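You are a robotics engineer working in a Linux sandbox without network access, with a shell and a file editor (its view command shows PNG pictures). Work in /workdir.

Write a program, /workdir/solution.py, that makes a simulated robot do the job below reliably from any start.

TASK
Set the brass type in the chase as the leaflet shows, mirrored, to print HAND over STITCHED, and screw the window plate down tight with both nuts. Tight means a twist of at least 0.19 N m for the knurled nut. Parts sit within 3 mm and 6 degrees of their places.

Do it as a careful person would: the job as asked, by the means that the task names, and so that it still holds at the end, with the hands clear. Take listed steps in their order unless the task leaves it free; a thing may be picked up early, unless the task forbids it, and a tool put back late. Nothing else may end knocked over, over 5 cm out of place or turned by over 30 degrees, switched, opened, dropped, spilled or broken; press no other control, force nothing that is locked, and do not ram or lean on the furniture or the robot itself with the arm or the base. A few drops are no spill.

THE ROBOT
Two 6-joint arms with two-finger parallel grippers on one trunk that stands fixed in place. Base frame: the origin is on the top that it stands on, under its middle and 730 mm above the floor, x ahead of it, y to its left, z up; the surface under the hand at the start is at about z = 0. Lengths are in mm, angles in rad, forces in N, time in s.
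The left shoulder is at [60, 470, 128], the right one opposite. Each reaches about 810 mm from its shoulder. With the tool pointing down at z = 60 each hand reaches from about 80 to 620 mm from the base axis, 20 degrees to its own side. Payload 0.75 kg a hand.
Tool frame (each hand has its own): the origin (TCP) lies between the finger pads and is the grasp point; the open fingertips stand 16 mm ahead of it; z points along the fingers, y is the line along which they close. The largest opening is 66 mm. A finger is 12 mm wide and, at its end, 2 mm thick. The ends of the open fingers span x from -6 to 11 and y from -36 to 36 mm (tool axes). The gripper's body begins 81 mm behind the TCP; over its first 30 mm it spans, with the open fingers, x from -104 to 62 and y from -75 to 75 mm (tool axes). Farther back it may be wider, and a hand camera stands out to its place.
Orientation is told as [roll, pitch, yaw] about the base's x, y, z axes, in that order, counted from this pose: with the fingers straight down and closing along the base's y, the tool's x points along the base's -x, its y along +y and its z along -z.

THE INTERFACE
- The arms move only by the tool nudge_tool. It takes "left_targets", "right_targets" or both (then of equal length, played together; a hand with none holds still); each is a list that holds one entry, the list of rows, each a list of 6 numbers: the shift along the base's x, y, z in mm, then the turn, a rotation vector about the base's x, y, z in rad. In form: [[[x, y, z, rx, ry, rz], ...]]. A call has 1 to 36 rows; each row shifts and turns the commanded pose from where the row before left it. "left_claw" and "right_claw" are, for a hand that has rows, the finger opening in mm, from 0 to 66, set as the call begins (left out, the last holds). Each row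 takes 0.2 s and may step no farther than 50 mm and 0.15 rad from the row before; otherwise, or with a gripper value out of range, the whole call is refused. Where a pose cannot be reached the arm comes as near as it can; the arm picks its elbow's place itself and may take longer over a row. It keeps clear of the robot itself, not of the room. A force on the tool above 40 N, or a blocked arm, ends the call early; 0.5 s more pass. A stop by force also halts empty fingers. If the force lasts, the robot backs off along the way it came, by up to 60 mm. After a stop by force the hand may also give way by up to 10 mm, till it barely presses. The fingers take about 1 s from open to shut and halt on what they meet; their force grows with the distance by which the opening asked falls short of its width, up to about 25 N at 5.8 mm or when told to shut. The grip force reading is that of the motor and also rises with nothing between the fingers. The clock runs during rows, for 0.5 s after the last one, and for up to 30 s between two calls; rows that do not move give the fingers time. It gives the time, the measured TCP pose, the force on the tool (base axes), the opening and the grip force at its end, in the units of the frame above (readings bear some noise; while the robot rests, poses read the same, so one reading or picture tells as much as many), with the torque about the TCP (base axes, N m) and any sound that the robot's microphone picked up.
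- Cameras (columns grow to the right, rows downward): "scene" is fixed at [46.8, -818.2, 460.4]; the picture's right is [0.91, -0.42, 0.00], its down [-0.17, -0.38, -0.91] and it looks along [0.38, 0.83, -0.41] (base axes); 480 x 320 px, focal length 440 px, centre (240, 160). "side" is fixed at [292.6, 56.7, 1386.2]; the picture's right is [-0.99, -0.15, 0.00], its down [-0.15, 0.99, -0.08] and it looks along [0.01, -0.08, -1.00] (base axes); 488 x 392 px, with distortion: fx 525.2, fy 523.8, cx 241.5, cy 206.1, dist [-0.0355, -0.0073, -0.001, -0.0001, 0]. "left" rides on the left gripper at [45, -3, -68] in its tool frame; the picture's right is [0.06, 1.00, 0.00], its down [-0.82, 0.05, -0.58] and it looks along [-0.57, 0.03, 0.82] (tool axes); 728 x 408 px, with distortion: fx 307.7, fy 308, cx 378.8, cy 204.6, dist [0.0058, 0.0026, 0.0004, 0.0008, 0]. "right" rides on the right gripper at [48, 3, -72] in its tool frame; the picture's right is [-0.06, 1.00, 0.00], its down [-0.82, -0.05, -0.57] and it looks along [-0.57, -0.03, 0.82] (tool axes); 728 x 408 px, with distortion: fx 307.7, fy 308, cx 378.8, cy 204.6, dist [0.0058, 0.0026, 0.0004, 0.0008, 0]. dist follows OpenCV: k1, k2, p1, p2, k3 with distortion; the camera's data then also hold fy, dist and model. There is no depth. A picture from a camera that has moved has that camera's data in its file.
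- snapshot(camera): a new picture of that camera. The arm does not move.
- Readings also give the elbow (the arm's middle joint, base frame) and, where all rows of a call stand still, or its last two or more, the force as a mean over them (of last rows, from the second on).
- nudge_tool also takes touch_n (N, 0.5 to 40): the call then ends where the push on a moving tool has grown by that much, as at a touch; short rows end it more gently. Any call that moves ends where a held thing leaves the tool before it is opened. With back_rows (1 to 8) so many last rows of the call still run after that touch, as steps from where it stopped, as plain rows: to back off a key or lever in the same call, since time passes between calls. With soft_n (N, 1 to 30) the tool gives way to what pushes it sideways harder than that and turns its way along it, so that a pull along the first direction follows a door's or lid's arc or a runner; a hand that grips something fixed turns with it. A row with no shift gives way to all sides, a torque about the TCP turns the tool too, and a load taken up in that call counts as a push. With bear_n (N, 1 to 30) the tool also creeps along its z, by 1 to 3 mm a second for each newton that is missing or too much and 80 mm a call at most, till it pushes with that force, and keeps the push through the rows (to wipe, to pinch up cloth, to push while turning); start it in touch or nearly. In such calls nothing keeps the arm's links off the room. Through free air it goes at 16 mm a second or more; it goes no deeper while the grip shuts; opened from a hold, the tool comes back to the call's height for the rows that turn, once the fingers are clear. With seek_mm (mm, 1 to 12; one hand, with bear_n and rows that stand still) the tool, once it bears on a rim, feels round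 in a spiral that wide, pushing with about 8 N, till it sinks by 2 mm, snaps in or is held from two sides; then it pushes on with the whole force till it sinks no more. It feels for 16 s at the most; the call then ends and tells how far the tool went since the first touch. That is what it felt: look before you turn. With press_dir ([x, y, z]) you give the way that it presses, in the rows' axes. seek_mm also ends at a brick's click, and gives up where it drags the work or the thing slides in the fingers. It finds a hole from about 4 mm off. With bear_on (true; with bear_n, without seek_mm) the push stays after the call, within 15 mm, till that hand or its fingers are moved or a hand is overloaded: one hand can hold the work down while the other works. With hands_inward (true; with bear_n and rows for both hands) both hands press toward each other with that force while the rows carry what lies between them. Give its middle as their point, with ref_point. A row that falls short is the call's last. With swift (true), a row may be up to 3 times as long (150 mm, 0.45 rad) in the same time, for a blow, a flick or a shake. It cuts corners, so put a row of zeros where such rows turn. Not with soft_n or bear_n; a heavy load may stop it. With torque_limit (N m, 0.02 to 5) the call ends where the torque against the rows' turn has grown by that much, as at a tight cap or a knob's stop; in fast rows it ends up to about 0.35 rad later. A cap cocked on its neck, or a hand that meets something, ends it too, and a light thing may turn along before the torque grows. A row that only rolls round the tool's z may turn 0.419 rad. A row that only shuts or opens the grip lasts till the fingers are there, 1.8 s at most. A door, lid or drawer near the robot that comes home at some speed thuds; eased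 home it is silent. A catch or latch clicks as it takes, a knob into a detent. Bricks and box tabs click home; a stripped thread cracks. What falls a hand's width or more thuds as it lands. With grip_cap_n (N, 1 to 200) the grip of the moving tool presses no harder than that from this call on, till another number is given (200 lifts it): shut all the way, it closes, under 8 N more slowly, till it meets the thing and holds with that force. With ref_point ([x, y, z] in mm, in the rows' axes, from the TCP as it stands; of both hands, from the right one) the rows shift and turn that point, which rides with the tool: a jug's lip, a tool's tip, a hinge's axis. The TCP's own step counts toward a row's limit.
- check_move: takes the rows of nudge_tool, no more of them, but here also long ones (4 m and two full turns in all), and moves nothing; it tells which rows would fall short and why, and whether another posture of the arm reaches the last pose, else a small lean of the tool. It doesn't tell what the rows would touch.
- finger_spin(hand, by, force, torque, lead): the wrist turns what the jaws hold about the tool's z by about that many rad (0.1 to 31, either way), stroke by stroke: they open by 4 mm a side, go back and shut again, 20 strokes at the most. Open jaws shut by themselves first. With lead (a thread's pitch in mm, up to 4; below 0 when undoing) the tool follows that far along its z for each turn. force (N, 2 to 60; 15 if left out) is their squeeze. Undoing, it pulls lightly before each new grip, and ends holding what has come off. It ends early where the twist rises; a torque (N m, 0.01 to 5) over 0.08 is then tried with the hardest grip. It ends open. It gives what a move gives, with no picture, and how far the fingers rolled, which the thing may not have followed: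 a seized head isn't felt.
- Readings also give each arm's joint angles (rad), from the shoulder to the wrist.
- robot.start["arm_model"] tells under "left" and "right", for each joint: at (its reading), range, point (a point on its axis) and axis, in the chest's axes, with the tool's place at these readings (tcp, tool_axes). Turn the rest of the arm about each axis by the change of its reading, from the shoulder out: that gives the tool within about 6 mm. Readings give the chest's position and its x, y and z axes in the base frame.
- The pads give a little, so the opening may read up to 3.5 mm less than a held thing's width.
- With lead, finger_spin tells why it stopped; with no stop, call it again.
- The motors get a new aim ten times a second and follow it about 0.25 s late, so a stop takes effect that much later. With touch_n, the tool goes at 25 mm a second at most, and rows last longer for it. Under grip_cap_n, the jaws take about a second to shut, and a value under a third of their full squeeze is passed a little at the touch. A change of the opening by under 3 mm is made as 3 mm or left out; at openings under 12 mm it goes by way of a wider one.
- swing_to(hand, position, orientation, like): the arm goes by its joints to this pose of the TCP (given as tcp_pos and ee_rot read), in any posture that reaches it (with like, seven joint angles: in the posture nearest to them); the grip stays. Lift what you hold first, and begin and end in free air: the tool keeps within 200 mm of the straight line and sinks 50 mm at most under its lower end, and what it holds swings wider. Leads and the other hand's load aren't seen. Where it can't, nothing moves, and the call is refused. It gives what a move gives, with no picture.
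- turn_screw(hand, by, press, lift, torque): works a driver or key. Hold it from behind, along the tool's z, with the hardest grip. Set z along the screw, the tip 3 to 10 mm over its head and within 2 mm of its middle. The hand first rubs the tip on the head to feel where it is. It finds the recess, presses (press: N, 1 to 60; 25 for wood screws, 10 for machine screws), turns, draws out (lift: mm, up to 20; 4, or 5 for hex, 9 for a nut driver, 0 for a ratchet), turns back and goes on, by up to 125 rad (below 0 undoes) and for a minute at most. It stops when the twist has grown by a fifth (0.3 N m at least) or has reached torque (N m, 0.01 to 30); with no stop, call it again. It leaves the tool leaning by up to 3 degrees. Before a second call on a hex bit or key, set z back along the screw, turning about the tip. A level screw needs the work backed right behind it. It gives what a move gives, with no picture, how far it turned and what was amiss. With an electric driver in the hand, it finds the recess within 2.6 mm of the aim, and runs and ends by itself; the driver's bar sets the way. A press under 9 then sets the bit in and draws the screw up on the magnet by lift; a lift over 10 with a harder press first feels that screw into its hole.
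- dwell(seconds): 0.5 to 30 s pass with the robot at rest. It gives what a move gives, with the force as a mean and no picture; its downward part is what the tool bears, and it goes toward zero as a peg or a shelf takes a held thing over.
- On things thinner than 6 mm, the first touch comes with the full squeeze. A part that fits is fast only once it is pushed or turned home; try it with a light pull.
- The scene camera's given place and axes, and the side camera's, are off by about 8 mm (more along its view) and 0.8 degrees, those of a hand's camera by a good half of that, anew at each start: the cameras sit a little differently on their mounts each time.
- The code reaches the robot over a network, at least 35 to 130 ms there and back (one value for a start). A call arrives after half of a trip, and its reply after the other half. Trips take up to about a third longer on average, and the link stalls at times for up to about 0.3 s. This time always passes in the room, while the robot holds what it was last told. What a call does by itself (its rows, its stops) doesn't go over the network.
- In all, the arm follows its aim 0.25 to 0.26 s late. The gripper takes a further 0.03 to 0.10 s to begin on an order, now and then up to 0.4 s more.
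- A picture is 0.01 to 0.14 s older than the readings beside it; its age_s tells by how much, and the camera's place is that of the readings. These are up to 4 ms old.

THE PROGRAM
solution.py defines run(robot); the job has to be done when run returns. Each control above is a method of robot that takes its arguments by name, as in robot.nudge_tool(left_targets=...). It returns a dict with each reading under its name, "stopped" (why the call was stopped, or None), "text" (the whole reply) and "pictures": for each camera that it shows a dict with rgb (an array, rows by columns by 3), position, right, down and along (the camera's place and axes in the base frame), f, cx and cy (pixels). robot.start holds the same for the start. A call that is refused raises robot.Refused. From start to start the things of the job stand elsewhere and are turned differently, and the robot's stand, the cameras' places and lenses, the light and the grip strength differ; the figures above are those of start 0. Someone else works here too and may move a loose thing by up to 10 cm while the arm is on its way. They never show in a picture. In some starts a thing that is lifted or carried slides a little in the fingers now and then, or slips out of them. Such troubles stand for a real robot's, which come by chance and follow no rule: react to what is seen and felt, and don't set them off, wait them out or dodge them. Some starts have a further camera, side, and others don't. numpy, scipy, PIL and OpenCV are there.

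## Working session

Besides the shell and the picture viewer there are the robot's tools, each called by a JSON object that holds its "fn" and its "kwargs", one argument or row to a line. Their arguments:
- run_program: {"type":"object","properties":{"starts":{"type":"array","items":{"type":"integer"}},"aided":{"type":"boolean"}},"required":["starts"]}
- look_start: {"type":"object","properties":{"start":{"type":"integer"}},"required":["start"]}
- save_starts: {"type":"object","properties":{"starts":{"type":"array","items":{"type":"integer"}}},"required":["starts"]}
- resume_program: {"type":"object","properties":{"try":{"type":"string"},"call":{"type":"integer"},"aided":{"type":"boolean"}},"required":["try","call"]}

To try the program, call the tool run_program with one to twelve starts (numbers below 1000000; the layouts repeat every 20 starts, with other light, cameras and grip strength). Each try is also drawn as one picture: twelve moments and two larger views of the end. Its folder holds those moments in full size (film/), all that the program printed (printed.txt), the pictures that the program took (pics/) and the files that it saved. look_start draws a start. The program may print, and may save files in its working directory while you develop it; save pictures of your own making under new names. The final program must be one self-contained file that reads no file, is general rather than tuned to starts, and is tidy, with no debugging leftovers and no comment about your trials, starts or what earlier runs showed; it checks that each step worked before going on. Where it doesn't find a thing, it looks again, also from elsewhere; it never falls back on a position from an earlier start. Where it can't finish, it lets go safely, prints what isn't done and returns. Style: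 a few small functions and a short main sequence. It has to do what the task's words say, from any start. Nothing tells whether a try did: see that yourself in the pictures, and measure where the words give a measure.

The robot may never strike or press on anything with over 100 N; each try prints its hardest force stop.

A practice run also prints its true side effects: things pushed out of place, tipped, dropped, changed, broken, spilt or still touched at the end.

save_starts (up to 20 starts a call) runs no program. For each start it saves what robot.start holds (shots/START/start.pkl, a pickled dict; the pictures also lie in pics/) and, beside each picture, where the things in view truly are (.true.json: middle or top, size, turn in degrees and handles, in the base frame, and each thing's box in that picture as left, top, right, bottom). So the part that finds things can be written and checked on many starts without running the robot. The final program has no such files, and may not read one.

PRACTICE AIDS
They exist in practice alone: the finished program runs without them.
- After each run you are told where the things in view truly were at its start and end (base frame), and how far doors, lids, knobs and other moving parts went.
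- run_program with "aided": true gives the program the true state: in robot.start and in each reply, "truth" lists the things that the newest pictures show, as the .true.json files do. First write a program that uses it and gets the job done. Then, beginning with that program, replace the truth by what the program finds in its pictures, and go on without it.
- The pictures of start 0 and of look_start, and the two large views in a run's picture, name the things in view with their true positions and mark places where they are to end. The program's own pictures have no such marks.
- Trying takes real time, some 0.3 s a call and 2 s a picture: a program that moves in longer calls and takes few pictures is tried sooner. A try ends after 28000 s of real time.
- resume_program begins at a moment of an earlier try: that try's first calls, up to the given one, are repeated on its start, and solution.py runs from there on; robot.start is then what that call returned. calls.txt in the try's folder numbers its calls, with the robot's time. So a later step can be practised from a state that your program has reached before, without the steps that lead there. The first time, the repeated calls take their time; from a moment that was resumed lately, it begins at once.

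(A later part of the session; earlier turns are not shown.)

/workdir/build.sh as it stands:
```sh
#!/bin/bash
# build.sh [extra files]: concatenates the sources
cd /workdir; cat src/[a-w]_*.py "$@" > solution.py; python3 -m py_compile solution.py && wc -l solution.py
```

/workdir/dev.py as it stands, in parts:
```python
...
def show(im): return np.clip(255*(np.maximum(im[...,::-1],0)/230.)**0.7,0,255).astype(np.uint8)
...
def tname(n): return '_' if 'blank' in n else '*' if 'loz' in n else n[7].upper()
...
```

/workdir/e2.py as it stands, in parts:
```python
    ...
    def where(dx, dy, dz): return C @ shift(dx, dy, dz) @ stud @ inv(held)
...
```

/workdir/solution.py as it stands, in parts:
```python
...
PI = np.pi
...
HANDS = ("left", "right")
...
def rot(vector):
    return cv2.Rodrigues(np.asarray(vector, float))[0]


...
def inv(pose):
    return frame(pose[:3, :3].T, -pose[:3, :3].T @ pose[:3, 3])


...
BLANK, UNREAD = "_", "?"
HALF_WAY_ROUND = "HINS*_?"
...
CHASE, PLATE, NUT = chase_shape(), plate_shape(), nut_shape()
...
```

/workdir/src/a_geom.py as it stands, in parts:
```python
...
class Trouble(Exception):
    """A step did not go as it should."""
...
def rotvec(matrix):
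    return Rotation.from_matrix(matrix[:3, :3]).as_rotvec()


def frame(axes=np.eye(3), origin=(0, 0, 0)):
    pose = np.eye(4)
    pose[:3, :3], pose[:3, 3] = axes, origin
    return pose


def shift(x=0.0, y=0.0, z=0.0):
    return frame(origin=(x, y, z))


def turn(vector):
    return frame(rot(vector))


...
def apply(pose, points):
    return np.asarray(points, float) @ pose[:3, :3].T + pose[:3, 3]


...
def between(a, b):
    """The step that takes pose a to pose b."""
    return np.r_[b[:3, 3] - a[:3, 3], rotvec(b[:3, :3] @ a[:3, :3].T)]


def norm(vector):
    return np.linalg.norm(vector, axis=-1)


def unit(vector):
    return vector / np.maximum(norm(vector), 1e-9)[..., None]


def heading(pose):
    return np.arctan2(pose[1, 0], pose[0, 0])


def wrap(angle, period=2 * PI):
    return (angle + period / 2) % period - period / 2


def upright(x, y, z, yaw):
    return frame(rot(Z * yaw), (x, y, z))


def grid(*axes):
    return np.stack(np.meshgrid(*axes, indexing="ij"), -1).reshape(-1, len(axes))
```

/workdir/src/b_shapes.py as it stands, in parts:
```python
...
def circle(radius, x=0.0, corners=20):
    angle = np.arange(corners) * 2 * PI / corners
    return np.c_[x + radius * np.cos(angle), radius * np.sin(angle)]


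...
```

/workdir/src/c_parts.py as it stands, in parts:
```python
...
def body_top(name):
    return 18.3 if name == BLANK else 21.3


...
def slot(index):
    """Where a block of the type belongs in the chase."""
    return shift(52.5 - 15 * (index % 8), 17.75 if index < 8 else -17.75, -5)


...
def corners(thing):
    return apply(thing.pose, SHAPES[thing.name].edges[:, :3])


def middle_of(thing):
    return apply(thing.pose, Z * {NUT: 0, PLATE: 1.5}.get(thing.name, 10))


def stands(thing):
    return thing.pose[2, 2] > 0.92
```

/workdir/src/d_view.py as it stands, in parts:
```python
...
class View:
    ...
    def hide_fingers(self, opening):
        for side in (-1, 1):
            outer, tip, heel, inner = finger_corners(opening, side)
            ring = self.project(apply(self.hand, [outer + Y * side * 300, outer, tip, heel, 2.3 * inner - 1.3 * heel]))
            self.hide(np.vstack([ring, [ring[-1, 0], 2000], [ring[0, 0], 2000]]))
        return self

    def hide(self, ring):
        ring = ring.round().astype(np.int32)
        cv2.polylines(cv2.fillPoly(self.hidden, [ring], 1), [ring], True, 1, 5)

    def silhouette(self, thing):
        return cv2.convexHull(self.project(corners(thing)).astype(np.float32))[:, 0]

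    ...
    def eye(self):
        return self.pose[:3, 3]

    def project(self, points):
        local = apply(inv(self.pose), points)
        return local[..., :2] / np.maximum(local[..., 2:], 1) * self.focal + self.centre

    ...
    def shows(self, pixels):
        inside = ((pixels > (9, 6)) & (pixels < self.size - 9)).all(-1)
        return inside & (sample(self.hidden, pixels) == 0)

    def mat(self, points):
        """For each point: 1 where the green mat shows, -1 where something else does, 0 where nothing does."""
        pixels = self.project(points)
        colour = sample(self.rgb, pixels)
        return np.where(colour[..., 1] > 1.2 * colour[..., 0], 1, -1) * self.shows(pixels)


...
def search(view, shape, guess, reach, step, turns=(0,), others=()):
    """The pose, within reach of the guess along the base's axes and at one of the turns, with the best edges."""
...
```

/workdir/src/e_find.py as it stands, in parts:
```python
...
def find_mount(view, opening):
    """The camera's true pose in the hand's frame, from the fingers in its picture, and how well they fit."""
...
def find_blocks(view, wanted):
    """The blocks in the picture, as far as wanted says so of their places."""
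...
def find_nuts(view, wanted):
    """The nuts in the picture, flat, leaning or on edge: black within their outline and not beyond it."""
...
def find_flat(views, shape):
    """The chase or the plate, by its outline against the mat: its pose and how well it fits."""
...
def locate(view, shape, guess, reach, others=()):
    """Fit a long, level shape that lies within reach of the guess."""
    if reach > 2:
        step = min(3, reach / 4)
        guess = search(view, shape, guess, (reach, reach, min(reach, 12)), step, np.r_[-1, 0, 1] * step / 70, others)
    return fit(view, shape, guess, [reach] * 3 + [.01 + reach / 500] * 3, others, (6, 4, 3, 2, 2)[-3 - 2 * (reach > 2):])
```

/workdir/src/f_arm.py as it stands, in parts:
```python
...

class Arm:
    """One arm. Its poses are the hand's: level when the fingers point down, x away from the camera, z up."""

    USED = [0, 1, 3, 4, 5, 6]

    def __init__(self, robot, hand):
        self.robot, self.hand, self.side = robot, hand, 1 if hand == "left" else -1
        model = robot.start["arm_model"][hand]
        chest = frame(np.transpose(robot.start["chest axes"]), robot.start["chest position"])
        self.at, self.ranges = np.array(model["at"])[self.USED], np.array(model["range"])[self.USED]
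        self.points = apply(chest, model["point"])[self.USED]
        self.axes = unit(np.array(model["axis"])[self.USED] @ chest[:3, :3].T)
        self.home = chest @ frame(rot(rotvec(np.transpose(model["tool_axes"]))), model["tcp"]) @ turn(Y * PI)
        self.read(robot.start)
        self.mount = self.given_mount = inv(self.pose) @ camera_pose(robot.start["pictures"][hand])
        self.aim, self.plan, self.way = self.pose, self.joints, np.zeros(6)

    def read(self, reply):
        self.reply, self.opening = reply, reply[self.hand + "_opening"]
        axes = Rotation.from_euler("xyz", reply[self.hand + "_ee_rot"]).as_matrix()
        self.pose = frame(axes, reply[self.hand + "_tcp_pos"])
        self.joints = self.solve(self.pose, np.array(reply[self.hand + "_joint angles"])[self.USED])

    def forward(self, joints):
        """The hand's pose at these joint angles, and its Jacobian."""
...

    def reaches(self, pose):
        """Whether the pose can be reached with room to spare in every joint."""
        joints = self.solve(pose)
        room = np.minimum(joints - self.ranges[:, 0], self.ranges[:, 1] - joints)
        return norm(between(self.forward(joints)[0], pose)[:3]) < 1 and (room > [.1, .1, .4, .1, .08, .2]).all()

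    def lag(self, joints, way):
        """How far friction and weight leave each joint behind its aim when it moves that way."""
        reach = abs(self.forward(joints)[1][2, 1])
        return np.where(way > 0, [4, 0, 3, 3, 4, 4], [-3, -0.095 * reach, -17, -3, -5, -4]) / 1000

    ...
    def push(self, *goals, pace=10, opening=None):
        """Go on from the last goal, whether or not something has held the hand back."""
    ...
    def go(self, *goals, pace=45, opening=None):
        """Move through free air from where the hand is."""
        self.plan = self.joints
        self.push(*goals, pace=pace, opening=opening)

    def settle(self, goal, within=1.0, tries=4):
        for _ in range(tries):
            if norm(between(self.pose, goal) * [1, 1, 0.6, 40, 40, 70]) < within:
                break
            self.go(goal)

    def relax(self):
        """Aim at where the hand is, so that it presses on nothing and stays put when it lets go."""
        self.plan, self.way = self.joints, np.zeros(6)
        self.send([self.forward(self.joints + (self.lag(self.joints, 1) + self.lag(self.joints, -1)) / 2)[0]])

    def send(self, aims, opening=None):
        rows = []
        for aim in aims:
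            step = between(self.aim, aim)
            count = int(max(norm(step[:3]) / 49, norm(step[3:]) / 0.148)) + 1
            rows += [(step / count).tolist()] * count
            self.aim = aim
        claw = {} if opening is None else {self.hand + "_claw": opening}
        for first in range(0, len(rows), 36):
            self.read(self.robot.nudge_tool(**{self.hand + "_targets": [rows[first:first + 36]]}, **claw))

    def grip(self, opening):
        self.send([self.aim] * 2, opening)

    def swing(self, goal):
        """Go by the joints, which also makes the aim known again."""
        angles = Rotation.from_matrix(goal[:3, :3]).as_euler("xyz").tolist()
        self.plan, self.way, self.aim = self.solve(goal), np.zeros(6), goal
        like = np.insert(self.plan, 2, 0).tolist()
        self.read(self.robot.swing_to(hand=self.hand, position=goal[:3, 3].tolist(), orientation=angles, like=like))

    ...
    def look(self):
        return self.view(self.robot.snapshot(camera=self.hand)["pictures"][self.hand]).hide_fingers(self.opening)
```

View /workdir/view/a.png

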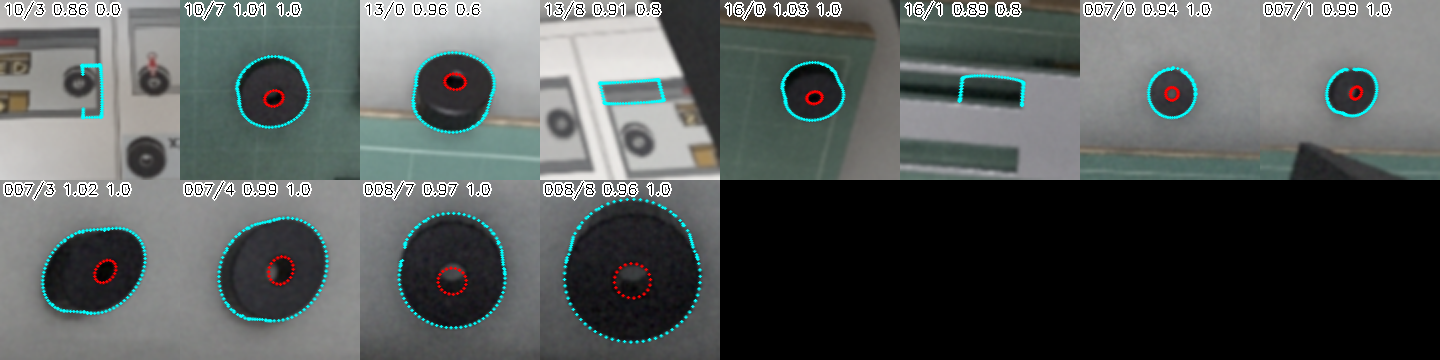

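```bash
cd /workdir && python3 - <<'EOF'
s=open('src/f_arm.py').read()
s=s.replace('''        self.aim, self.plan, self.way = self.pose, self.joints, np.zeros(6)
''','''        self.aim, self.plan, self.way, self.held = self.pose, self.joints, np.zeros(6), None
''')
a=s.index('    def reaches'); b=s.index('    def lag')
s=s[:a]+'''    def strain(self, poses):
        """How awkward each pose is for the arm: 0 if it is easy, without end if it is near a joint's limit."""
        upper, fore, hand = norm(np.diff([*self.points[[1, 2, 4]], self.home[:3, 3]], axis=0))
        wrist = poses[..., :3, 3] + hand * poses[..., :3, 2] - self.points[1]
        bend = np.arccos(np.clip((norm(wrist) ** 2 - upper ** 2 - fore ** 2) / (2 * upper * fore), -1, 1))
        slope = (np.arcsin(unit(wrist)[..., 2]) - bend / 2)[..., None]
        forearm = np.einsum("...i,...ij", unit(wrist * (1, 1, 0)) * np.cos(slope) + Z * np.sin(slope), poses[..., :3, :3])
        roll, pitch = abs(np.arctan2(forearm[..., 1], forearm[..., 0])), np.arccos(-forearm[..., 2])
        easy = (bend > 0.3) & (bend < 2.7) & (slope[..., 0] + bend > 0.27) & (pitch < 2.1) & (roll < 2.8)
        return np.where(easy, 0.6 * np.maximum(0.75 - bend, 0) + np.maximum(bend - 2.3, 0) + 0.02 * roll ** 2, np.inf)

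'''+s[b:]
s=s.replace('''    def settle(''','''    def travel(self, goal, opening=None):
        """Go over the top of everything, and make the aim known again if the arm has fallen short."""
        high = [shift(z=TRAVEL - pose[2, 3]) @ pose for pose in (self.pose, goal) if pose[2, 3] < TRAVEL - 15]
        self.go(*(high if norm(goal[:2, 3] - self.pose[:2, 3]) > 20 else []), goal, goal, opening=opening)
        if norm(between(self.pose, goal) * [1, 1, 1, 200, 200, 200]) > 20:
            self.swing(goal)

    def settle(''')
s=s.replace('''        self.send([self.forward(self.joints + (self.lag(self.joints, 1) + self.lag(self.joints, -1)) / 2)[0]])
''','''        self.send([self.forward(self.joints + 0.8 * self.lag(self.joints, 1) + 0.2 * self.lag(self.joints, -1))[0]])
''')
s=s.replace('''**claw))

''','''**claw))
            if self.reply["stopped"]:
                raise Trouble(self.reply["stopped"])

''')
s=s.replace('''class Arm:''','''TRAVEL = 110


class Arm:''')
s=s.replace('''        return self.view(self.robot.snapshot(camera=self.hand)["pictures"][self.hand]).hide_fingers(self.opening)
''','''        return self.view(self.robot.snapshot(camera=self.hand)["pictures"][self.hand]).hide_fingers(self.opening)

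    def park(self):
        self.swing(upright(230, 380 * self.side, 250, 0))

    def calibrate(self):
        """Find where the camera truly sits, from the start's picture and from the parking place."""
        first = find_mount(self.view(self.robot.start["pictures"][self.hand]), self.opening)
        self.park()
        second = find_mount(self.view(self.robot.snapshot(camera=self.hand)["pictures"][self.hand]), self.opening)
        self.mount = max(first, second, key=lambda result: result[1])[0]
''')
open('src/f_arm.py','w').write(s.rstrip()+'\n')
EOF
cat > src/g_bench.py <<'EOF'


# ---------------------------------------------------------------- the bench

MAT = 15.0
SPOTS = grid(np.arange(120, 521, 20), np.arange(-400, 401, 20), [MAT])
DISC = np.array([point for point in grid(np.arange(-36, 37, 9), np.arange(-36, 37, 9), [0]) if norm(point) < 38])


class Bench:
    """The two arms, and what is known of the things before them."""

    def __init__(self, robot):
        self.arms = [Arm(robot, hand) for hand in HANDS]
        self.arm, self.chase, self.count, self.surveys = None, None, 0, 0
        self.things, self.failed, self.fixed = [], [], []
        self.free, self.green = np.zeros(len(SPOTS), bool), np.zeros(len(SPOTS), bool)

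    def use(self, arm):
        if self.arm not in (None, arm):
            self.arm.travel(shift(z=max(0, 160 - self.arm.pose[2, 3])) @ self.arm.pose)
            self.arm.park()
        self.arm = arm

    def viewpoints(self):
        """Arms and poses from which the whole table shows; they differ from one survey to the next."""
        back, aside, height = [(0, 0, 220), (40, 40, 170), (15, -25, 190)][self.surveys % 3]
        self.surveys += 1
        rows = [(130, 0.3), (170 + back, 0), (255 + back, 0), (340 + back, 0), (400, -0.15)]
        return [(arm, shift(x, arm.side * y, height) @ turn(Y * pitch)) for arm in self.arms
                for y, order in ((320 + aside, 1), (135 + aside, -1)) for x, pitch in rows[::order]]

    def pictures(self, viewpoints):
        for arm, pose in viewpoints:
            self.use(arm)
            arm.travel(pose, 66)
            yield arm.look()

    def survey(self):
        """Look at everything afresh."""
        views = list(self.pictures(self.viewpoints()))
        chase, share = find_flat(views, CHASES[self.count])
        self.chase, self.things = chase if share > 0.5 else None, []
        for view in views:
            self.note_room(view)
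        for view in views:
            self.note_things(view)
        if not self.fixed:
            plate, share = find_flat(views, SHAPES[PLATE])
            self.things += [Thing(PLATE, plate, share)] * bool(share > 0.5)

    def note_room(self, view):
        """Note where the mat is, and where it is bare."""
        seen = view.mat(SPOTS[:, None] + DISC)
        near = norm(SPOTS - view.eye) < 2 * (view.eye[2] - MAT)
        covered, bare = (seen < 0).sum(1) > 1, (seen > 0).mean(1) > 0.8
        self.free = np.where(near & (covered | bare), ~covered, self.free)
        self.green |= near & (view.mat(SPOTS) > 0) & ((seen > 0).mean(1) > 0.3)

    def behind_mat(self, point):
        """Whether the point lies beyond the mat's far edge, where the leaflet stands."""
        edge = SPOTS[self.green & (abs(SPOTS[:, 1] - np.clip(point[1], -150, 150)) < 50), 0]
        return point[0] > edge.max(initial=0) + 45 + 0.2 * max(0, abs(point[1]) - 150)

    def note_things(self, view, around=None):
        """Add the loose things in the picture to those known. Around the given point they replace the old ones."""
        chase, margin = self.chase, 45
        if chase is not None and view.shows(view.project(apply(chase, grid([-60, 0, 60], [-30, 30], [0])))).any():
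            pose, share, count = locate(view, CHASES[self.count], chase, 33)
            if share > 0.5 and count > 100:
                chase, margin = pose, 0

        def loose(point):
            taken = [slot(index)[:3, 3] for index in range(self.count)] + self.fixed
            near = [norm((apply(inv(chase), point) - place)[:2]) < 10 + margin for place in taken if chase is not None]
            return not any(near) and not self.behind_mat(point)

        def wanted(point):
            return loose(point) and (around is None or norm(point[:2] - around[:2]) < 120)

        blocks = find_blocks(view, wanted) if self.count < len(TYPE) else []
        seen = [thing for thing in blocks + find_nuts(view, wanted) if loose(middle_of(thing))]
        if around is not None:
            self.things = [thing for thing in self.things if thing.name == PLATE or not self.in_plain_sight(thing, view)
                           or norm(middle_of(thing)[:2] - around[:2]) > 100]
            self.chase = self.chase if margin else chase
        for thing in seen:
            same = [old for old in self.things if old.name != PLATE and old.view is not view
                    and norm(middle_of(old)[:2] - middle_of(thing)[:2]) < (45 if old.name == thing.name else 16)]
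            if around is not None or all(worth(old) < worth(thing) for old in same):
                self.forget(*same)
                self.things.append(thing)
        return seen

    @staticmethod
    def in_plain_sight(thing, view):
        return view.shows(view.project(middle_of(thing) + DISC * 0.7)).all()

    def forget(self, *things):
        self.things = [thing for thing in self.things if not any(thing is other for other in things)]

    def search_for(self, names, near):
        """Look around, beginning where the thing was last known, till one with any of these names shows."""
        if PLATE in names:
            return self.survey()
        viewpoints = sorted(self.viewpoints(), key=lambda viewpoint: (
            viewpoint[0].side * near[1] < 0, norm(viewpoint[1][:2, 3] - near[:2])))
        for view in self.pictures(viewpoints):
            self.note_room(view)
            self.note_things(view)
            if any(thing.name in names and thing.quality > 0.77 for thing in self.things):
                return

    def obstacles(self, thing):
        """Boxes that the hand keeps clear of when it goes for the thing: the pose and half the size of each."""
        boxes = [(np.eye(4), (45, 45, 20)), (np.eye(4), (22, 22, 600)), (self.chase @ shift(z=-8), (118, 38, 8))]
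        boxes += [(shift(*arm.points[1, :2]), size) for arm in self.arms for size in ((85, 85, 20), (55, 55, 160))]
        boxes += [(self.chase @ slot(index) @ shift(z=12), (7.2, 7, 12)) for index in range(self.count)]
        for other in self.things:
            if other.name == PLATE != thing.name or norm(middle_of(other)[:2] - middle_of(thing)[:2]) > 10:
                size = {NUT: (13, 13, 4.5), PLATE: (113, 29, 2)}.get(other.name, (7.2, 9, 12))
                boxes.append((frame(other.pose[:3, :3], middle_of(other)), size))
        return boxes


def worth(thing):
    """How far a sighting is to be trusted."""
    return thing.quality - (norm(middle_of(thing) - thing.view.eye) / 2000 if thing.view else 0.3)
EOF
cat > src/h_plan.py <<'EOF'


# ---------------------------------------------------------------- choosing a grip

# hold: the hand's pose in the thing's frame; lean: about the closing axis when it lets go; None if that rights it.
Grip = namedtuple("Grip", "cost arm thing hold opening lean direct")
LEANS = np.radians([0, 10, -10, 20, -20, 32, -32])
PAD = shift(3.5, 0, 11)
HOVER, DETOUR = 65, 3.0
HOUSING = np.array([[x, y, z] for z, reach in ((81, 104), (104, 125), (170, 125)) for x, y in [
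    (reach, 0), (reach - 8, 30), (reach - 8, -30), (50, 65), (50, -65), (0, 75), (0, -75), (-45, 55), (-45, -55),
    (-62, 0)]] + [[-58, 20, 58], [-58, -20, 58]])


def finger_points(opening, heights=(0, 7, 14, 24)):
    return np.array([[x, side * (opening / 2 + y), h - 16] for h in heights for side in (-1, 1)
                     for x in (-8.9 - 0.18 * h, -3.8, 1.3 + 0.37 * h) for y in (0, 2 + 0.45 * h)])


def crowding(hands, opening, boxes, floor):
    """How close the open hand comes to the boxes at each pose: 0 with room to spare, high if it would touch."""
    local = np.vstack([finger_points(opening), HOUSING])
    margin = np.where(local[:, 2] > 40, 7, 0)
    points = local @ hands[:, :3, :3].transpose(0, 2, 1) + hands[:, None, :3, 3]
    gaps = np.where(margin, points[..., 2] - floor - MAT, 99)
    for pose, size in boxes:
        near = norm(hands[:, :2, 3] - pose[:2, 3]) < 220 + size[0]
        gaps[near] = np.minimum(gaps[near], norm(np.maximum(abs(apply(inv(pose), points[near])) - size, 0)))
    return np.interp((gaps - margin).min(1), [-7, 0, 2.5, 8], [12, 6, 0.6, 0])


def effort(arm, hands):
    return np.maximum(arm.strain(hands), arm.strain(hands @ shift(z=HOVER)))


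def twins(thing):
    """The thing in each pose in which it looks the same."""
    if thing.name != NUT:
        turns = [turn(Z * half) for half in (0, PI)[:1 + (thing.name in HALF_WAY_ROUND)]]
    elif stands(thing):
        turns = [turn(Z * angle) for angle in np.arange(6) * PI / 6]
    else:
        level = turn(Z * np.arctan2(thing.pose[2, 1], thing.pose[2, 0]))
        turns = [level, level @ turn(Y * PI)]
    return [thing._replace(pose=thing.pose @ step) for step in turns]


def holds(thing):
    """The ways in which the fingers can take the thing: hold, width and lean."""
    pose, floor, round_ = thing.pose, corners(thing)[:, 2].min(), thing.name == NUT
    widths = {NUT: (None, 26, 9), PLATE: (None, 57.6, None)}.get(thing.name, (14.5, 14, 23))
    for axis, width in enumerate(widths):
        if width is None or abs(pose[2, axis]) > 0.45:
            continue
        for closing in (pose[:3, axis], -pose[:3, axis]):
            up = pose[:3, 2] if stands(thing) else unit(Z - closing * closing[2])
            for lean in LEANS:
                axes = np.c_[np.cross(closing, up), closing, up] @ rot(Y * lean)
                if round_ or thing.name == PLATE:
                    pad = apply(pose, Z * 2.5) - 2 * axes[:, 0] * round_ if stands(thing) else pose[:3, 3]
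                elif stands(thing):
                    aside = -2 - 8 * max(0, axes[:, 2] @ pose[:3, 0]) if axis == 1 else 0
                    pad = apply(pose, (aside, 0, body_top(thing.name) - 4.6))
                else:
                    pad = apply(pose, Z * (12.5 if axis < 2 else 11))
                hand = frame(axes, pad) @ PAD
                clear = floor + 2 - apply(hand, finger_points(width, [0]))[:, 2].min()
                yield inv(pose) @ shift(z=max(0, clear) * (thing.name != PLATE)) @ hand, width, lean


def fit_to_set(name, hold):
    """Whether a thing so held can go straight to its place, without the fingers meeting the type."""
    limit = {NUT: 0.12, PLATE: 0.45}.get(name, 0.65)
    if abs(hold[1, 1]) < 0.95 or hold[2, 2] < np.cos(limit):
        return False
    if name in (NUT, PLATE):
        return abs(hold[0, 3]) < (5 if name == NUT else 25)
    fingers = apply(hold, finger_points(0, np.arange(0, 20, 1.5)))
    beside = fingers[fingers[:, 2] < body_top(name) + 0.5]
    return len(beside) > 24 and beside[:, 0].max() < 7 and beside[:, 2].min() > 5.5


def righting(hold):
    """The lean that brings a thing so held nearest to upright, and the tilt that is then left."""
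    tilt = np.arctan2(hold[2, 0], hold[2, 2])
    lean = np.clip(-tilt, -0.66, 0.58)
    return lean, tilt + lean


def grips(bench, thing, seat):
    """All grips on the thing, with what each costs apart from reaching it."""
    for twin in twins(thing):
        for hold, width, lean in holds(twin):
            left = righting(hold)[1]
            rights = abs(hold[2, 1]) < 0.3 and -0.01 < left < (0.55 if twin.pose[2, 2] > -0.7 else 2.0)
            for arm in bench.arms:
                at_seat = effort(arm, bench.chase @ seat @ hold) if fit_to_set(thing.name, hold) else np.inf
                direct = at_seat < np.inf if stands(thing) else rights
                onward = DETOUR if not direct else at_seat + 0.2 * (hold[0, 0] < 0) if stands(thing) else 2 * left
                cost = onward + abs(lean) + 0.05 * (arm is not bench.arm)
                yield Grip(cost, arm, twin, hold, min(width + 14, 66), None if rights else lean, direct)


def beside_mat(grip):
    """Whether the thing lies on the table so near the mat that a finger would come down on the mat."""
    view, level = grip.thing.view, corners(grip.thing)[:, 2].min() + MAT
    if view is None or grip.thing.name == PLATE:
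        return False
    ring = view.mat(np.c_[circle(24) + middle_of(grip.thing)[:2], np.full(20, level)])
    fingers = apply(grip.thing.pose @ grip.hold, finger_points(grip.opening + 2, [0, 6, 12]))
    low = fingers[fingers[:, 2] < level]
    return (ring > 0).sum() < 0.55 * (ring != 0).sum() and (view.mat(low * (1, 1, 0) + Z * level) > 0).any()


def resting_place(bench, grip, seat):
    """The best place on the mat for a thing held by this grip: cost, the hand's pose there and the thing at rest."""
    lean, left = righting(grip.hold) if grip.lean is None else (grip.lean, 0)
    held = grip.thing._replace(pose=turn(Y * lean) @ inv(grip.hold), view=None)
    hand = shift(*-middle_of(held)[:2], -corners(held)[:, 2].min()) @ turn(Y * lean)
    rested = held._replace(pose=turn(-Y * wrap(left, PI / 2)) @ held.pose)
    rested = rested._replace(pose=shift(*-middle_of(rested)[:2], -corners(rested)[:, 2].min()) @ rested.pose)
    places = np.array([upright(*spot, yaw) for spot in SPOTS[bench.free] for yaw in np.arange(12) * PI / 6]).reshape(-1, 4, 4)
    cost = effort(grip.arm, places @ hand) + norm(places[:, :3, 3] - (bench.chase @ seat)[:3, 3]) / 1000
    best = np.argsort(cost)[:min(500, np.isfinite(cost).sum())]
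    if not len(best):
        return np.inf, None, None
    places, cost, boxes = places[best], cost[best], bench.obstacles(grip.thing)
    onward = np.full(len(places), DETOUR)
    for then in grips(bench, rested, seat):
        if then.direct:
            hands = places @ then.thing.pose @ then.hold
            price = then.cost + effort(then.arm, hands)
            better = price < onward
            price[better] += crowding(hands[better], then.opening, boxes, MAT)
            onward = np.minimum(onward, price)
    cost += onward + crowding(places @ hand, grip.opening, boxes, MAT)
    return cost.min(), places[cost.argmin()] @ hand, rested._replace(pose=places[cost.argmin()] @ rested.pose)


def choose_grip(bench, thing, seat):
    """The best grip on the thing: one that takes it to its seat or rights it, or else leads to such a one."""
    boxes, floor, options = bench.obstacles(thing), corners(thing)[:, 2].min(), []
    for grip in grips(bench, thing, seat):
        hand = grip.thing.pose @ grip.hold
        cost = grip.cost + effort(grip.arm, hand)
        if cost < np.inf:
            cost += sum(norm(between(hand, tried) * [1, 1, 1, 100, 100, 100]) < 30 for tried in bench.failed)
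            for narrow in (0, 5)[:2 - (thing.name == PLATE)]:
                grip = grip._replace(opening=grip.opening - narrow)
                room = crowding(hand[None], grip.opening, boxes, floor)[0] + 5 * beside_mat(grip)
                options.append(grip._replace(cost=cost + room + narrow / 25))
    options.sort(key=lambda grip: grip.cost)
    if not options or options[0].direct:
        return next(iter(options), None)
    best = np.inf, options[0]
    for grip in options[:24]:
        if grip.cost + 0.5 < best[0]:
            best = min(best, (grip.cost + resting_place(bench, grip, seat)[0], grip), key=lambda pair: pair[0])
    return best[1]
EOF
cat > src/i_move.py <<'EOF'


# ---------------------------------------------------------------- taking and putting down

def refit(view, thing, reach):
    """The thing as it shows in a new picture, if it is within reach of where it was."""
    shape, free = SHAPES[thing.name], 0.001 if thing.name == NUT else 0.1
    if thing.name == PLATE:
        pose, share, count = locate(view, shape, thing.pose, reach)
    else:
        guess = search(view, shape, thing.pose, (reach, reach, reach / 2), 1.5)
        pose, share, count = fit(view, shape, guess, [8, 8, 8, .04, .04, free], axes=guess[:3, :3])
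    if share < 0.5 or count < 30:
        raise Trouble(f"the {title(thing.name)} is not where it was")
    return Thing(thing.name, pose, share, view)


def sight(bench, hint, grip):
    """Look at a known thing from just above; what really lies there, if anything."""
    bench.use(grip.arm)
    grip.arm.travel(grip.thing.pose @ grip.hold @ shift(-8, 0, HOVER), max(grip.opening, 50))
    view = grip.arm.look()
    bench.forget(hint)
    bench.note_room(view)
    seen = bench.note_things(view, middle_of(hint))
    if hint.name == PLATE:
        seen = [refit(view, hint, 36)]
        bench.things += seen
    seen = [thing for thing in seen if could_be(thing, hint.name) or hint.name == UNREAD != NUT != thing.name]
    seen = [thing for thing in seen if norm(middle_of(thing)[:2] - middle_of(hint)[:2]) < 60]
    return min(seen, key=lambda thing: norm(middle_of(thing) - middle_of(hint)), default=None)


def could_be(thing, name):
    """Whether it is the part of that name, or a block whose face does not show."""
    return thing.name == name or name in [*TYPE, UNREAD] and thing.name in (BLANK, UNREAD) and (
        thing.name == UNREAD or not stands(thing))


def find(bench, name, seat):
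    """Bring a hand over a thing that could be the named part; the grip for it."""
    thing, searches, last = None, 0, bench.chase[:3, 3]
    for _ in range(25):
        known = [other for other in bench.things if could_be(other, name)]
        hint = thing or max(known, key=lambda other: worth(other) + 0.1 * stands(other) + 0.2 * (other.name == name),
                            default=None)
        if hint is None:
            if searches == 3:
                break
            searches += 1
            bench.search_for([name, UNREAD][:1 + (name in TYPE)], last)
            continue
        last, grip = middle_of(hint), choose_grip(bench, hint, seat)
        if grip is None:
            bench.forget(hint)
            thing = None
            continue
        turned = norm(between(grip.arm.pose, grip.thing.pose @ grip.hold)[3:])
        if thing and grip.arm is bench.arm and turned < 0.45:
            return grip
        thing = sight(bench, hint, grip)
        thing = thing if thing and could_be(thing, name) else None
    raise Unfinished(f"the {title(name)} was not found within reach")


def pick(bench, grip):
    """Close in on the thing by sight, take it and lift it."""
    arm, thing = grip.arm, grip.thing
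    bench.failed.append(thing.pose @ grip.hold)
    for up, reach in ((30, 9), (13, 4.5), (0, 3), (0, 3), (0, 3)):
        goal = thing.pose @ grip.hold @ shift(z=up)
        arm.go(goal, pace=20 if up > 20 else 9, opening=grip.opening)
        arm.settle(goal, 2 if up else 1.2, 2)
        thing = refit(arm.look(), thing, reach)
        off = abs((inv(thing.pose @ grip.hold) @ arm.pose)[:3, 3])
        if (off < (1.3, 2.5, 1.8)).all():
            break
    arm.grip(0)
    if arm.opening < 6:
        raise Trouble("the fingers shut on nothing")
    bench.forget(*[other for other in bench.things if other.view is grip.thing.view
                   and norm(middle_of(other) - middle_of(grip.thing)) < 5])
    arm.held = grip._replace(thing=thing, hold=inv(thing.pose) @ arm.pose)
    arm.go(shift(z=15) @ arm.pose, shift(z=HOVER) @ arm.pose, pace=20)
    bench.note_room(watch_held(arm))
    bench.failed.pop()


def watch_held(arm):
    """A new picture, with the hold brought up to date from it, and the held thing masked."""
    view, thing = arm.look(), arm.held.thing
    shape, pose, share = SHAPES[thing.name], view.hand @ inv(arm.held.hold), 0
    spread = [3, 1, 3, .02, .08, 0.001 if thing.name == NUT else .02]
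    for lean in (0, 0.001, 0.2, -0.2, 0.45, -0.45) if arm.opening > 6 else ():
        pad = view.hand @ inv(PAD)
        guess = pad @ turn(Y * lean) @ inv(pad) @ view.hand @ inv(arm.held.hold)
        guess = search(view, shape, guess, (6, 6, 6), 1.5) if lean else guess
        result = fit(view, shape, guess, spread, spans=(4, 3, 2, 2), axes=view.hand[:3, :3])
        pose, share = max((pose, share), result[:2], key=lambda pair: pair[1])
        if share > 0.68:
            break
    if share < 0.4:
        raise Trouble(f"the {title(thing.name)} is not in the fingers")
    arm.held = arm.held._replace(thing=thing._replace(pose=pose), hold=inv(pose) @ view.hand)
    if thing.name != PLATE:
        view.hide(view.silhouette(arm.held.thing))
    return view


def lower(arm, goal):
    """Go down to about the goal in short steps, till the held thing rests on something."""
    arm.go(goal @ shift(z=14), shift(z=14) @ goal, pace=20)
    for z in range(9, -20, -5):
        before = arm.pose[2, 3]
        arm.push(shift(z=z) @ goal, pace=3)
        if before - arm.pose[2, 3] < 2 and arm.pose[2, 3] - goal[2, 3] - z > 4:
            break


def let_go(arm, opening):
    arm.relax()
    arm.grip(opening)
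    arm.held = None
    arm.go(arm.pose @ shift(z=18), arm.pose @ shift(z=HOVER - 10), pace=14)


def put_aside(bench, seat):
    """Put the held thing on a bare part of the mat, upright if it can be, for a better grip."""
    arm = bench.arm
    for _ in range(5):
        _, hand, rested = resting_place(bench, arm.held, seat)
        if hand is None:
            raise Unfinished("there is no room on the mat")
        if norm(between(arm.pose, hand @ shift(z=HOVER)) * [1, 1, 1, 100, 100, 100]) < 35:
            break
        arm.travel(hand @ shift(z=HOVER))
        bench.note_room(watch_held(arm))
    opening = arm.held.opening
    lower(arm, hand)
    let_go(arm, opening)
    bench.things.append(rested._replace(quality=1))


def regain(bench):
    """After trouble: lift the hand clear, make its aim known again, and note where a lost thing should be."""
    arm = bench.arm
    arm.aim, below = arm.pose, arm.pose[:3, 3] * (1, 1, 0) + Z * MAT
    if arm.held and arm.opening < 6:
        bench.things.append(Thing(arm.held.thing.name, upright(*below, heading(arm.held.thing.pose))))
        arm.held = None
    opening = None if arm.held else max(arm.opening, 24)
    arm.send([arm.aim, arm.aim, shift(z=max(20, TRAVEL - arm.pose[2, 3])) @ arm.pose], opening)
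    arm.swing(arm.pose)
EOF
cat > src/j_set.py <<'EOF'


# ---------------------------------------------------------------- setting the parts

def watch_chase(bench, reach):
    """Bring the chase's pose and the hold up to date from one picture."""
    arm = bench.arm
    view = watch_held(arm) if arm.held else arm.look()
    pose, share, count = locate(view, CHASES[bench.count], bench.chase, reach)
    if share < 0.4 or count < 60:
        raise Trouble("the chase is not where it was")
    bench.chase = pose
    return view


def offset(bench, seat, pose):
    """How far a thing is from its seat: along and about the seat's axes."""
    return between(np.eye(4), inv(bench.chase @ seat) @ pose)


def set_block(bench, seat):
    """Lower the block with one edge of its foot first, sweep it into the corner of the slot, then stand it straight."""
    arm = bench.arm

    def over(x, y, z, tilt=0.12):
        return bench.chase @ seat @ shift(x, y, z) @ turn(-X * tilt) @ arm.held.hold

    arm.travel(over(-8, -2, 60))
    watch_chase(bench, 30)
    for attempt in range(3):
        arm.go(over(-7, -2, 29))
        watch_chase(bench, 6)
        if not fit_to_set(arm.held.thing.name, arm.held.hold):
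            return False
        for _ in range(3):
            arm.go(over(-4.5, -2, 10), pace=10)
            arm.settle(over(-4.5, -2, 10), 1.2, 2)
            watch_chase(bench, 2)
            if (abs(offset(bench, seat, arm.held.thing.pose)[:3] - (-4.5, -2, 10)) < (2, 1.5, 3)).all():
                break
        arm.go(over(-4.5, -2, 3), pace=4)
        watch_chase(bench, 2)
        arm.push(over(4, -2, 2.5), pace=3)
        watch_chase(bench, 2)
        arm.push(over(3, -2, 0), over(3, 6, -1), pace=3)
        watch_chase(bench, 2)
        arm.push(over(3, 1, -2, 0), pace=3)
        watch_chase(bench, 2)
        arm.push(over(4, 0.5, -2, 0), pace=3)
        watch_chase(bench, 2)
        if (abs(offset(bench, seat, arm.held.thing.pose)) < (3, 1.5, 2.2, .06, .08, .08)).all():
            thing = arm.held.thing
            let_go(arm, 23)
            view = watch_chase(bench, 6)
            thing = refit(view, thing._replace(pose=bench.chase @ seat), 3)
            print("   seated", offset(bench, seat, thing.pose) * [1, 1, 1, 57, 57, 57], thing.quality)
            bench.count += 1
            return True
        arm.go(shift(z=12) @ arm.pose, pace=6)
    return False
EOF
cat > src/w_main.py <<'EOF'


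# ---------------------------------------------------------------- the job

class Unfinished(Exception):
    """The job cannot be finished."""


def title(name):
    return {BLANK: "blank", "*": "lozenge", UNREAD: "block", NUT: NUT, PLATE: PLATE}.get(name, name + " block")


def mount(bench, name, seat, put_in):
    """Fetch the named part and put it in, by way of the mat where the first grip will not do."""
    troubled, bench.failed = False, []
    for _ in range(14):
        try:
            if troubled:
                regain(bench)
            elif not bench.arm.held:
                pick(bench, find(bench, name, seat))
            troubled, held = False, bench.arm.held
            if held and held.direct and held.thing.name == name and fit_to_set(name, held.hold) and put_in(bench, seat):
                return
            if bench.arm.held:
                put_aside(bench, seat)
        except (Trouble, bench.arm.robot.Refused) as trouble:
            print("   TROUBLE", trouble)
            troubled = True
    raise Unfinished(f"the {title(name)} could not be put in")


def run(robot):
    bench = Bench(robot)
    for arm in bench.arms:
        arm.calibrate()
    bench.survey()
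    for index, name in enumerate(TYPE):
        mount(bench, name, slot(index), set_block)
EOF
cat > log.py <<'EOF'


import pickle as _pk, time as _time, sys as _sys, traceback as _tb
np.set_printoptions(precision=1, suppress=True, linewidth=190)
LOG, _S = [], dict(t=0, calls=0)
def d6(a, b):
    m = inv(a) @ b
    return np.r_[m[:3, 3], np.degrees(rotvec(m))]
def _p(t): return "%s%s %s %.2f" % (t.name, "" if stands(t) else "~%.1f" % t.pose[2, 2], np.r_[middle_of(t), np.degrees(heading(t.pose))].round().astype(int), t.quality)
def _logged_look(self):
    pic = self.robot.snapshot(camera=self.hand)["pictures"][self.hand]
    v = self.view(pic).hide_fingers(self.opening)
    f = _sys._getframe(1)
    while f.f_code.co_name in ("watch_held", "watch_chase", "w"): f = f.f_back
    LOG.append(dict(pic={**pic, "rgb": cv2.imencode(".png", pic["rgb"])[1]}, hand=v.hand, mount=self.mount, op=self.opening, h=self.hand, tag=f.f_code.co_name, t=self.reply["time"],
                    chase=_S["bench"].chase, count=_S["bench"].count, held=self.held and (self.held.thing.name, self.held.hold)))
    v.n = len(LOG) - 1
    return v
Arm.look = _logged_look
_read = Arm.read
def _logged_read(self, reply):
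    _S["t"] = reply["time"]; _S["calls"] += 1; _read(self, reply)
Arm.read = _logged_read
_binit = Bench.__init__
def _init(self, robot):
    _S["bench"] = self; _binit(self, robot)
Bench.__init__ = _init
def _wrap(name, before=None, after=None, space=None):
    space = space or globals()
    f = space[name] if isinstance(space, dict) else getattr(space, name)
    def w(*a, **k):
        if before: print(before(*a, **k))
        r = f(*a, **k)
        if after: print(after(r, *a, **k))
        return r
    if isinstance(space, dict): space[name] = w
    else: setattr(space, name, w)
def _state(b):
    return dict(chase=b.chase, count=b.count, things=[t._replace(view=None)[:3] for t in b.things], free=b.free, green=b.green, fixed=b.fixed, mounts=[a.mount for a in b.arms], t=_S["t"], n=len(LOG))
STATES = []
def _mount(b, name, seat, f):
    _S["seat"] = seat; STATES.append(_state(b))
    return "== %s %d  t=%.0f view %d real %.0f cpu %.0f" % (name, b.count, _S["t"], len(LOG), _time.time() - _T0, _time.process_time())
_wrap("mount", _mount)
_wrap("survey", None, lambda r, b: "survey chase %s free %d\n  " % (None if b.chase is None else d6(np.eye(4), b.chase), b.free.sum()) + "\n  ".join(map(_p, b.things)), Bench)
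_wrap("search_for", lambda b, n, near: "  SEARCH %s near %s view %d" % (n, near, len(LOG)), None, Bench)
_wrap("sight", None, lambda r, b, h, g: "  sight v%d %s -> %s" % (len(LOG) - 1, _p(h), r and _p(r)))
_wrap("pick", lambda b, g: "  pick %s cost %.2f direct %d lean %s op %.0f hold %s" % (g.arm.hand, g.cost, g.direct, g.lean, g.opening, d6(np.eye(4), g.hold)),
      lambda r, b, g: "   held v%d op %.1f off %s" % (len(LOG) - 1, g.arm.opening, d6(g.hold, g.arm.held.hold)))
_wrap("put_aside", None, lambda r, b, s: "  ASIDE v%d %s" % (len(LOG) - 1, _p(b.things[-1])))
_fit = fit
def fit(*a, **k):
    r = _fit(*a, **k); _S["q"] = _S.get("q", [])[-3:] + [r[1:]]; return r
_wrap("watch_chase", None, lambda r, b, reach: "    v%d %s q %.2f/%d %.2f/%d C %s F %s" % (len(LOG) - 1, b.arm.held and d6(b.chase @ _S["seat"], b.arm.held.thing.pose), *_S["q"][-2], *_S["q"][-1], d6(np.eye(4), b.chase)[[0, 1, 2, 5]], np.array(b.arm.reply[b.arm.hand + "_wrist_force"]).round().astype(int)))
_T0 = _time.time()
_run = run
def run(robot):
    try: globals().get("main", _run)(robot)
    except Exception: _tb.print_exc(file=_sys.stdout)
    finally:
        print("END t=%.0f calls %d views %d real %.0f cpu %.0f" % (_S["t"], _S["calls"], len(LOG), _time.time() - _T0, _time.process_time()))
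        _pk.dump(LOG, open("log.pkl", "wb")); _pk.dump(STATES + [_state(_S["bench"])], open("states.pkl", "wb"))
EOF
cat > p1.py <<'EOF'
from dev import *
import types,sys
def fake(s):
    st=pickle.load(open(f'shots/{s}/start.pkl','rb')); robot=types.SimpleNamespace(start=st); b=Bench(robot)
    T={}
    import json
    for f in glob.glob(f'shots/{s}/pics/*.true.json'):
        for t in json.load(open(f))['things']: T[(t['name'],*t['centre'])]=t
    for t in T.values():
        P=upright(*t['centre'][:2],t['foot_top_z'][0],np.radians(t['yaw']))
        if 'chase' in t['name']: b.chase=shift(z=15)@P
        elif 'block' in t['name']:
            if t['tilt']: P=P@shift(-10,0,7.2)@turn(Y*PI/2)
            b.things.append(Thing(UNREAD if t['tilt'] else tname(t['name']),P,1))
    c=b.chase[:3,3] if s!=16 else np.array([350,50,30]); b.things.append(Thing(PLATE,upright(c[0]-100,c[1],29,-PI/2)))
    free=(SPOTS[:,0]>c[0]-140+38)&(SPOTS[:,0]<c[0]+190-38)&(abs(SPOTS[:,1]-c[1])<310)
    for pose,size in b.obstacles(Thing(NUT,shift(5000))): free&=norm(np.maximum(abs(apply(inv(pose),SPOTS+Z*10))-size,0)[:,:2])>38
    b.free=free; b.arm=b.arms[0]; return b
if __name__=='__main__':
  for s in eval(sys.argv[1]):
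    b=fake(s); out=[]; t0=time.time()
    for i,name in enumerate(TYPE):
        c=[t for t in b.things if t.name==name] or [t for t in b.things if t.name==UNREAD]
        if not c: out.append(name+':none'); b.count+=1; continue
        t=c[0]; txt=name+':'
        for k in range(4):
            g=choose_grip(b,t,slot(i)); b.forget(t)
            if g is None: txt+='NOGRIP'; break
            b.arm=g.arm; txt+='%s%d(%.1f)'%(g.arm.hand[0],np.degrees(np.arcsin(-g.hold[2,0])) if stands(t) else 99,g.cost)
            if g.direct and stands(t): break
            c,h,t=resting_place(b,g,slot(i))
            if t is None: txt+='NOROOM'; break
            if stands(t): t=t._replace(name=name)
            b.things.append(t)
        out.append(txt); b.count+=1
    print(s,b.chase[:2,3],'%.0fs'%(time.time()-t0),' '.join(out))
EOF
python3 p1.py "range(20)"
```

```text
0 [337. -60.] 1s _:r0(0.2) *:r0(0.2) H:l-20(0.5) A:l-20(0.5) N:r0(0.2) D:l-10(0.4) *:none _:r0(0.3) S:r0(0.1) T:r0(0.1) I:l-20(0.5) T:r0(0.2) C:l10(0.6) H:l-10(0.2) E:l0(0.2) D:r-9(3.4)r0(0.2)
1 [300.  -4.] 1s _:r0(0.2) *:r0(0.2) H:l-10(0.3) A:l0(0.2) N:r0(0.2) D:l0(0.4) *:none _:r9(0.4) S:r0(0.2) T:r0(0.2) I:l0(0.1) T:r0(0.3) C:l0(0.1) H:r0(0.2) E:l0(0.2) D:l0(0.1)
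2 [250.  46.] 1s _:r0(0.2) *:r0(0.1) H:l9(0.4) A:l0(0.1) N:r10(0.4) D:l0(0.2) *:l99(1.7)l0(0.0) _:l0(0.0) S:r0(0.2) T:r0(0.2) I:l0(0.1) T:r10(0.4) C:l0(0.1) H:l0(0.0) E:none D:l0(0.0)
3 [302.  -2.] 1s _:l-10(0.2) *:r0(0.2) H:l-10(0.2) A:l0(0.2) N:r0(0.3) D:l-10(0.3) *:none _:r10(0.5) S:r0(0.1) T:r0(0.2) I:l0(0.1) T:r0(0.2) C:l0(0.1) H:l0(0.0) E:l0(0.0) D:l0(0.1)
4 [250.  46.] 1s _:r0(0.4) *:r0(0.2) H:l0(0.1) A:l0(0.0) N:r10(0.4) D:l0(0.1) *:r10(0.5) _:l-10(0.4) S:l-10(0.2) T:r0(0.3) I:l0(0.1) T:r0(0.4) C:l0(0.1) H:l0(0.0) E:none D:l0(0.0)
5 [250.  46.] 2s _:r0(0.2) *:l99(1.5)l0(0.0) H:l0(0.0) A:l0(0.0) N:l0(0.2) D:l0(0.2) *:r99(3.2)r99(1.3)l0(0.1) _:r9(0.5) S:r0(0.2) T:r0(0.2) I:l0(0.1) T:r0(0.3) C:l0(0.1) H:none E:l0(0.0) D:l10(0.3)
6 [250.  46.] 1s _:l-10(0.6) *:r0(0.2) H:l0(0.1) A:l0(0.0) N:r10(0.4) D:l0(0.1) *:none _:l0(0.0) S:l0(0.0) T:r0(0.3) I:l0(0.1) T:r0(0.3) C:l0(0.4) H:l0(0.0) E:l0(0.1) D:l0(0.1)
7 [250.  46.] 2s _:r0(0.2) *:l99(3.4)l99(1.3)l0(0.0) H:l0(0.0) A:l0(0.0) N:r10(0.4) D:l0(0.1) *:r99(1.3)l0(0.1) _:r10(0.6) S:r0(0.2) T:r0(0.2) I:l0(0.1) T:r0(0.3) C:l0(0.1) H:none E:l0(0.3) D:l0(0.0)
8 [243.  41.] 1s _:l0(0.3) *:r0(0.2) H:l0(0.1) A:l0(0.2) N:r0(0.4) D:l0(0.2) *:none _:l-10(0.2) S:r0(0.2) T:r0(0.2) I:r0(0.2) T:r0(0.2) C:l0(0.1) H:l0(0.0) E:l0(0.1) D:l10(0.3)
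9 [250.  46.] 1s _:r0(0.2) *:r0(0.2) H:l0(0.1) A:l0(0.0) N:l-9(0.3) D:l0(0.1) *:none _:r10(0.6) S:r0(0.2) T:r0(0.2) I:l0(0.1) T:r0(0.3) C:l0(0.1) H:l0(0.1) E:l0(0.0) D:l0(0.2)
10 [250.  46.] 1s _:r0(0.2) *:r0(0.2) H:l0(0.1) A:l0(0.1) N:l-10(0.3) D:l0(0.1) *:none _:r-20(0.6) S:r0(0.2) T:r0(0.2) I:l0(0.1) T:r0(0.3) C:l0(0.1) H:l0(0.0) E:l0(0.0) D:r-10(0.7)
11 [250.  -4.] 1s _:r0(0.2) *:r0(0.2) H:l0(0.1) A:l0(0.0) N:r0(0.2) D:l0(0.1) *:l99(1.3)l0(0.0) _:r0(0.4) S:r0(0.2) T:r0(0.2) I:l0(0.1) T:r0(0.2) C:l0(0.4) H:l0(0.0) E:none D:l0(0.1)
12 [303.  10.] 1s _:l-20(2.9) *:r99(1.3)r-9(0.2) H:l0(0.3) A:l0(0.2) N:l0(0.2) D:l0(0.2) *:none _:r0(6.1) S:r-10(0.3) T:r9(0.5) I:l0(0.2) T:r0(0.3) C:l0(0.3) H:l0(3.6) E:l10(0.3) D:l10(0.4)
13 [254.  57.] 1s _:r0(0.2) *:r0(0.2) H:l0(0.1) A:l0(0.2) N:l-20(0.4) D:l0(0.1) *:r99(1.3)l0(0.1) _:l0(0.0) S:r0(0.3) T:r10(0.3) I:l0(0.1) T:none C:l0(0.1) H:l0(0.0) E:l0(0.0) D:l0(0.0)
14 [341.  44.] 1s _:r0(0.3) *:r10(0.3) H:l0(0.1) A:l0(0.0) N:r9(0.5) D:l0(0.2) *:l99(1.3)l0(0.0) _:l-9(0.3) S:r0(0.4) T:r0(0.3) I:l0(0.1) T:r9(0.4) C:l0(0.1) H:none E:l0(0.0) D:l0(0.0)
15 [335.   6.] 2s _:r-10(0.3) *:r-9(0.2) H:l0(0.2) A:l0(0.2) N:r0(0.4) D:l0(0.4) *:l99(3.0)l99(1.3)r0(0.1) _:r-10(0.3) S:r-19(0.4) T:r-10(0.4) I:l0(0.4) T:r-10(0.2) C:l0(0.4) H:l9(0.5) E:none D:l10(0.4)
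16 [425.  28.] 1s _:r10(0.4) *:r9(0.4) H:l-20(0.6) A:l-20(0.5) N:r-20(0.7) D:l-10(0.5) *:none _:l-32(0.8) S:r10(0.4) T:r9(0.4) I:l-10(0.3) T:r10(0.6) C:l0(0.2) H:l0(0.1) E:l0(0.1) D:l0(0.0)
17 [238.  48.] 1s _:r0(0.2) *:r0(0.2) H:l0(0.1) A:l0(0.5) N:l-9(0.3) D:l0(0.1) *:l99(1.3)l0(0.0) _:r-20(0.6) S:r0(0.2) T:r0(0.2) I:l0(0.1) T:r0(0.3) C:l0(0.1) H:none E:l0(0.0) D:l0(0.0)
18 [250.  38.] 1s _:l0(0.0) *:r0(0.2) H:l0(0.1) A:l0(0.3) N:l0(0.0) D:l10(0.4) *:none _:r10(0.5) S:r0(0.2) T:r0(0.2) I:l0(0.1) T:r0(0.3) C:l0(0.2) H:l0(0.0) E:l0(0.1) D:l0(0.0)
19 [300.  -4.] 1s _:l-10(0.3) *:r0(0.2) H:l-9(0.3) A:l0(0.1) N:r0(0.2) D:l0(0.1) *:l99(1.6)l0(0.0) _:r10(0.4) S:l-10(0.5) T:r0(0.2) I:l0(0.2) T:r0(0.3) C:none H:l0(0.1) E:l0(0.0) D:l0(0.1)
```

```bash
cd /workdir && ./build.sh log.py
```

```text
1337 solution.py
```

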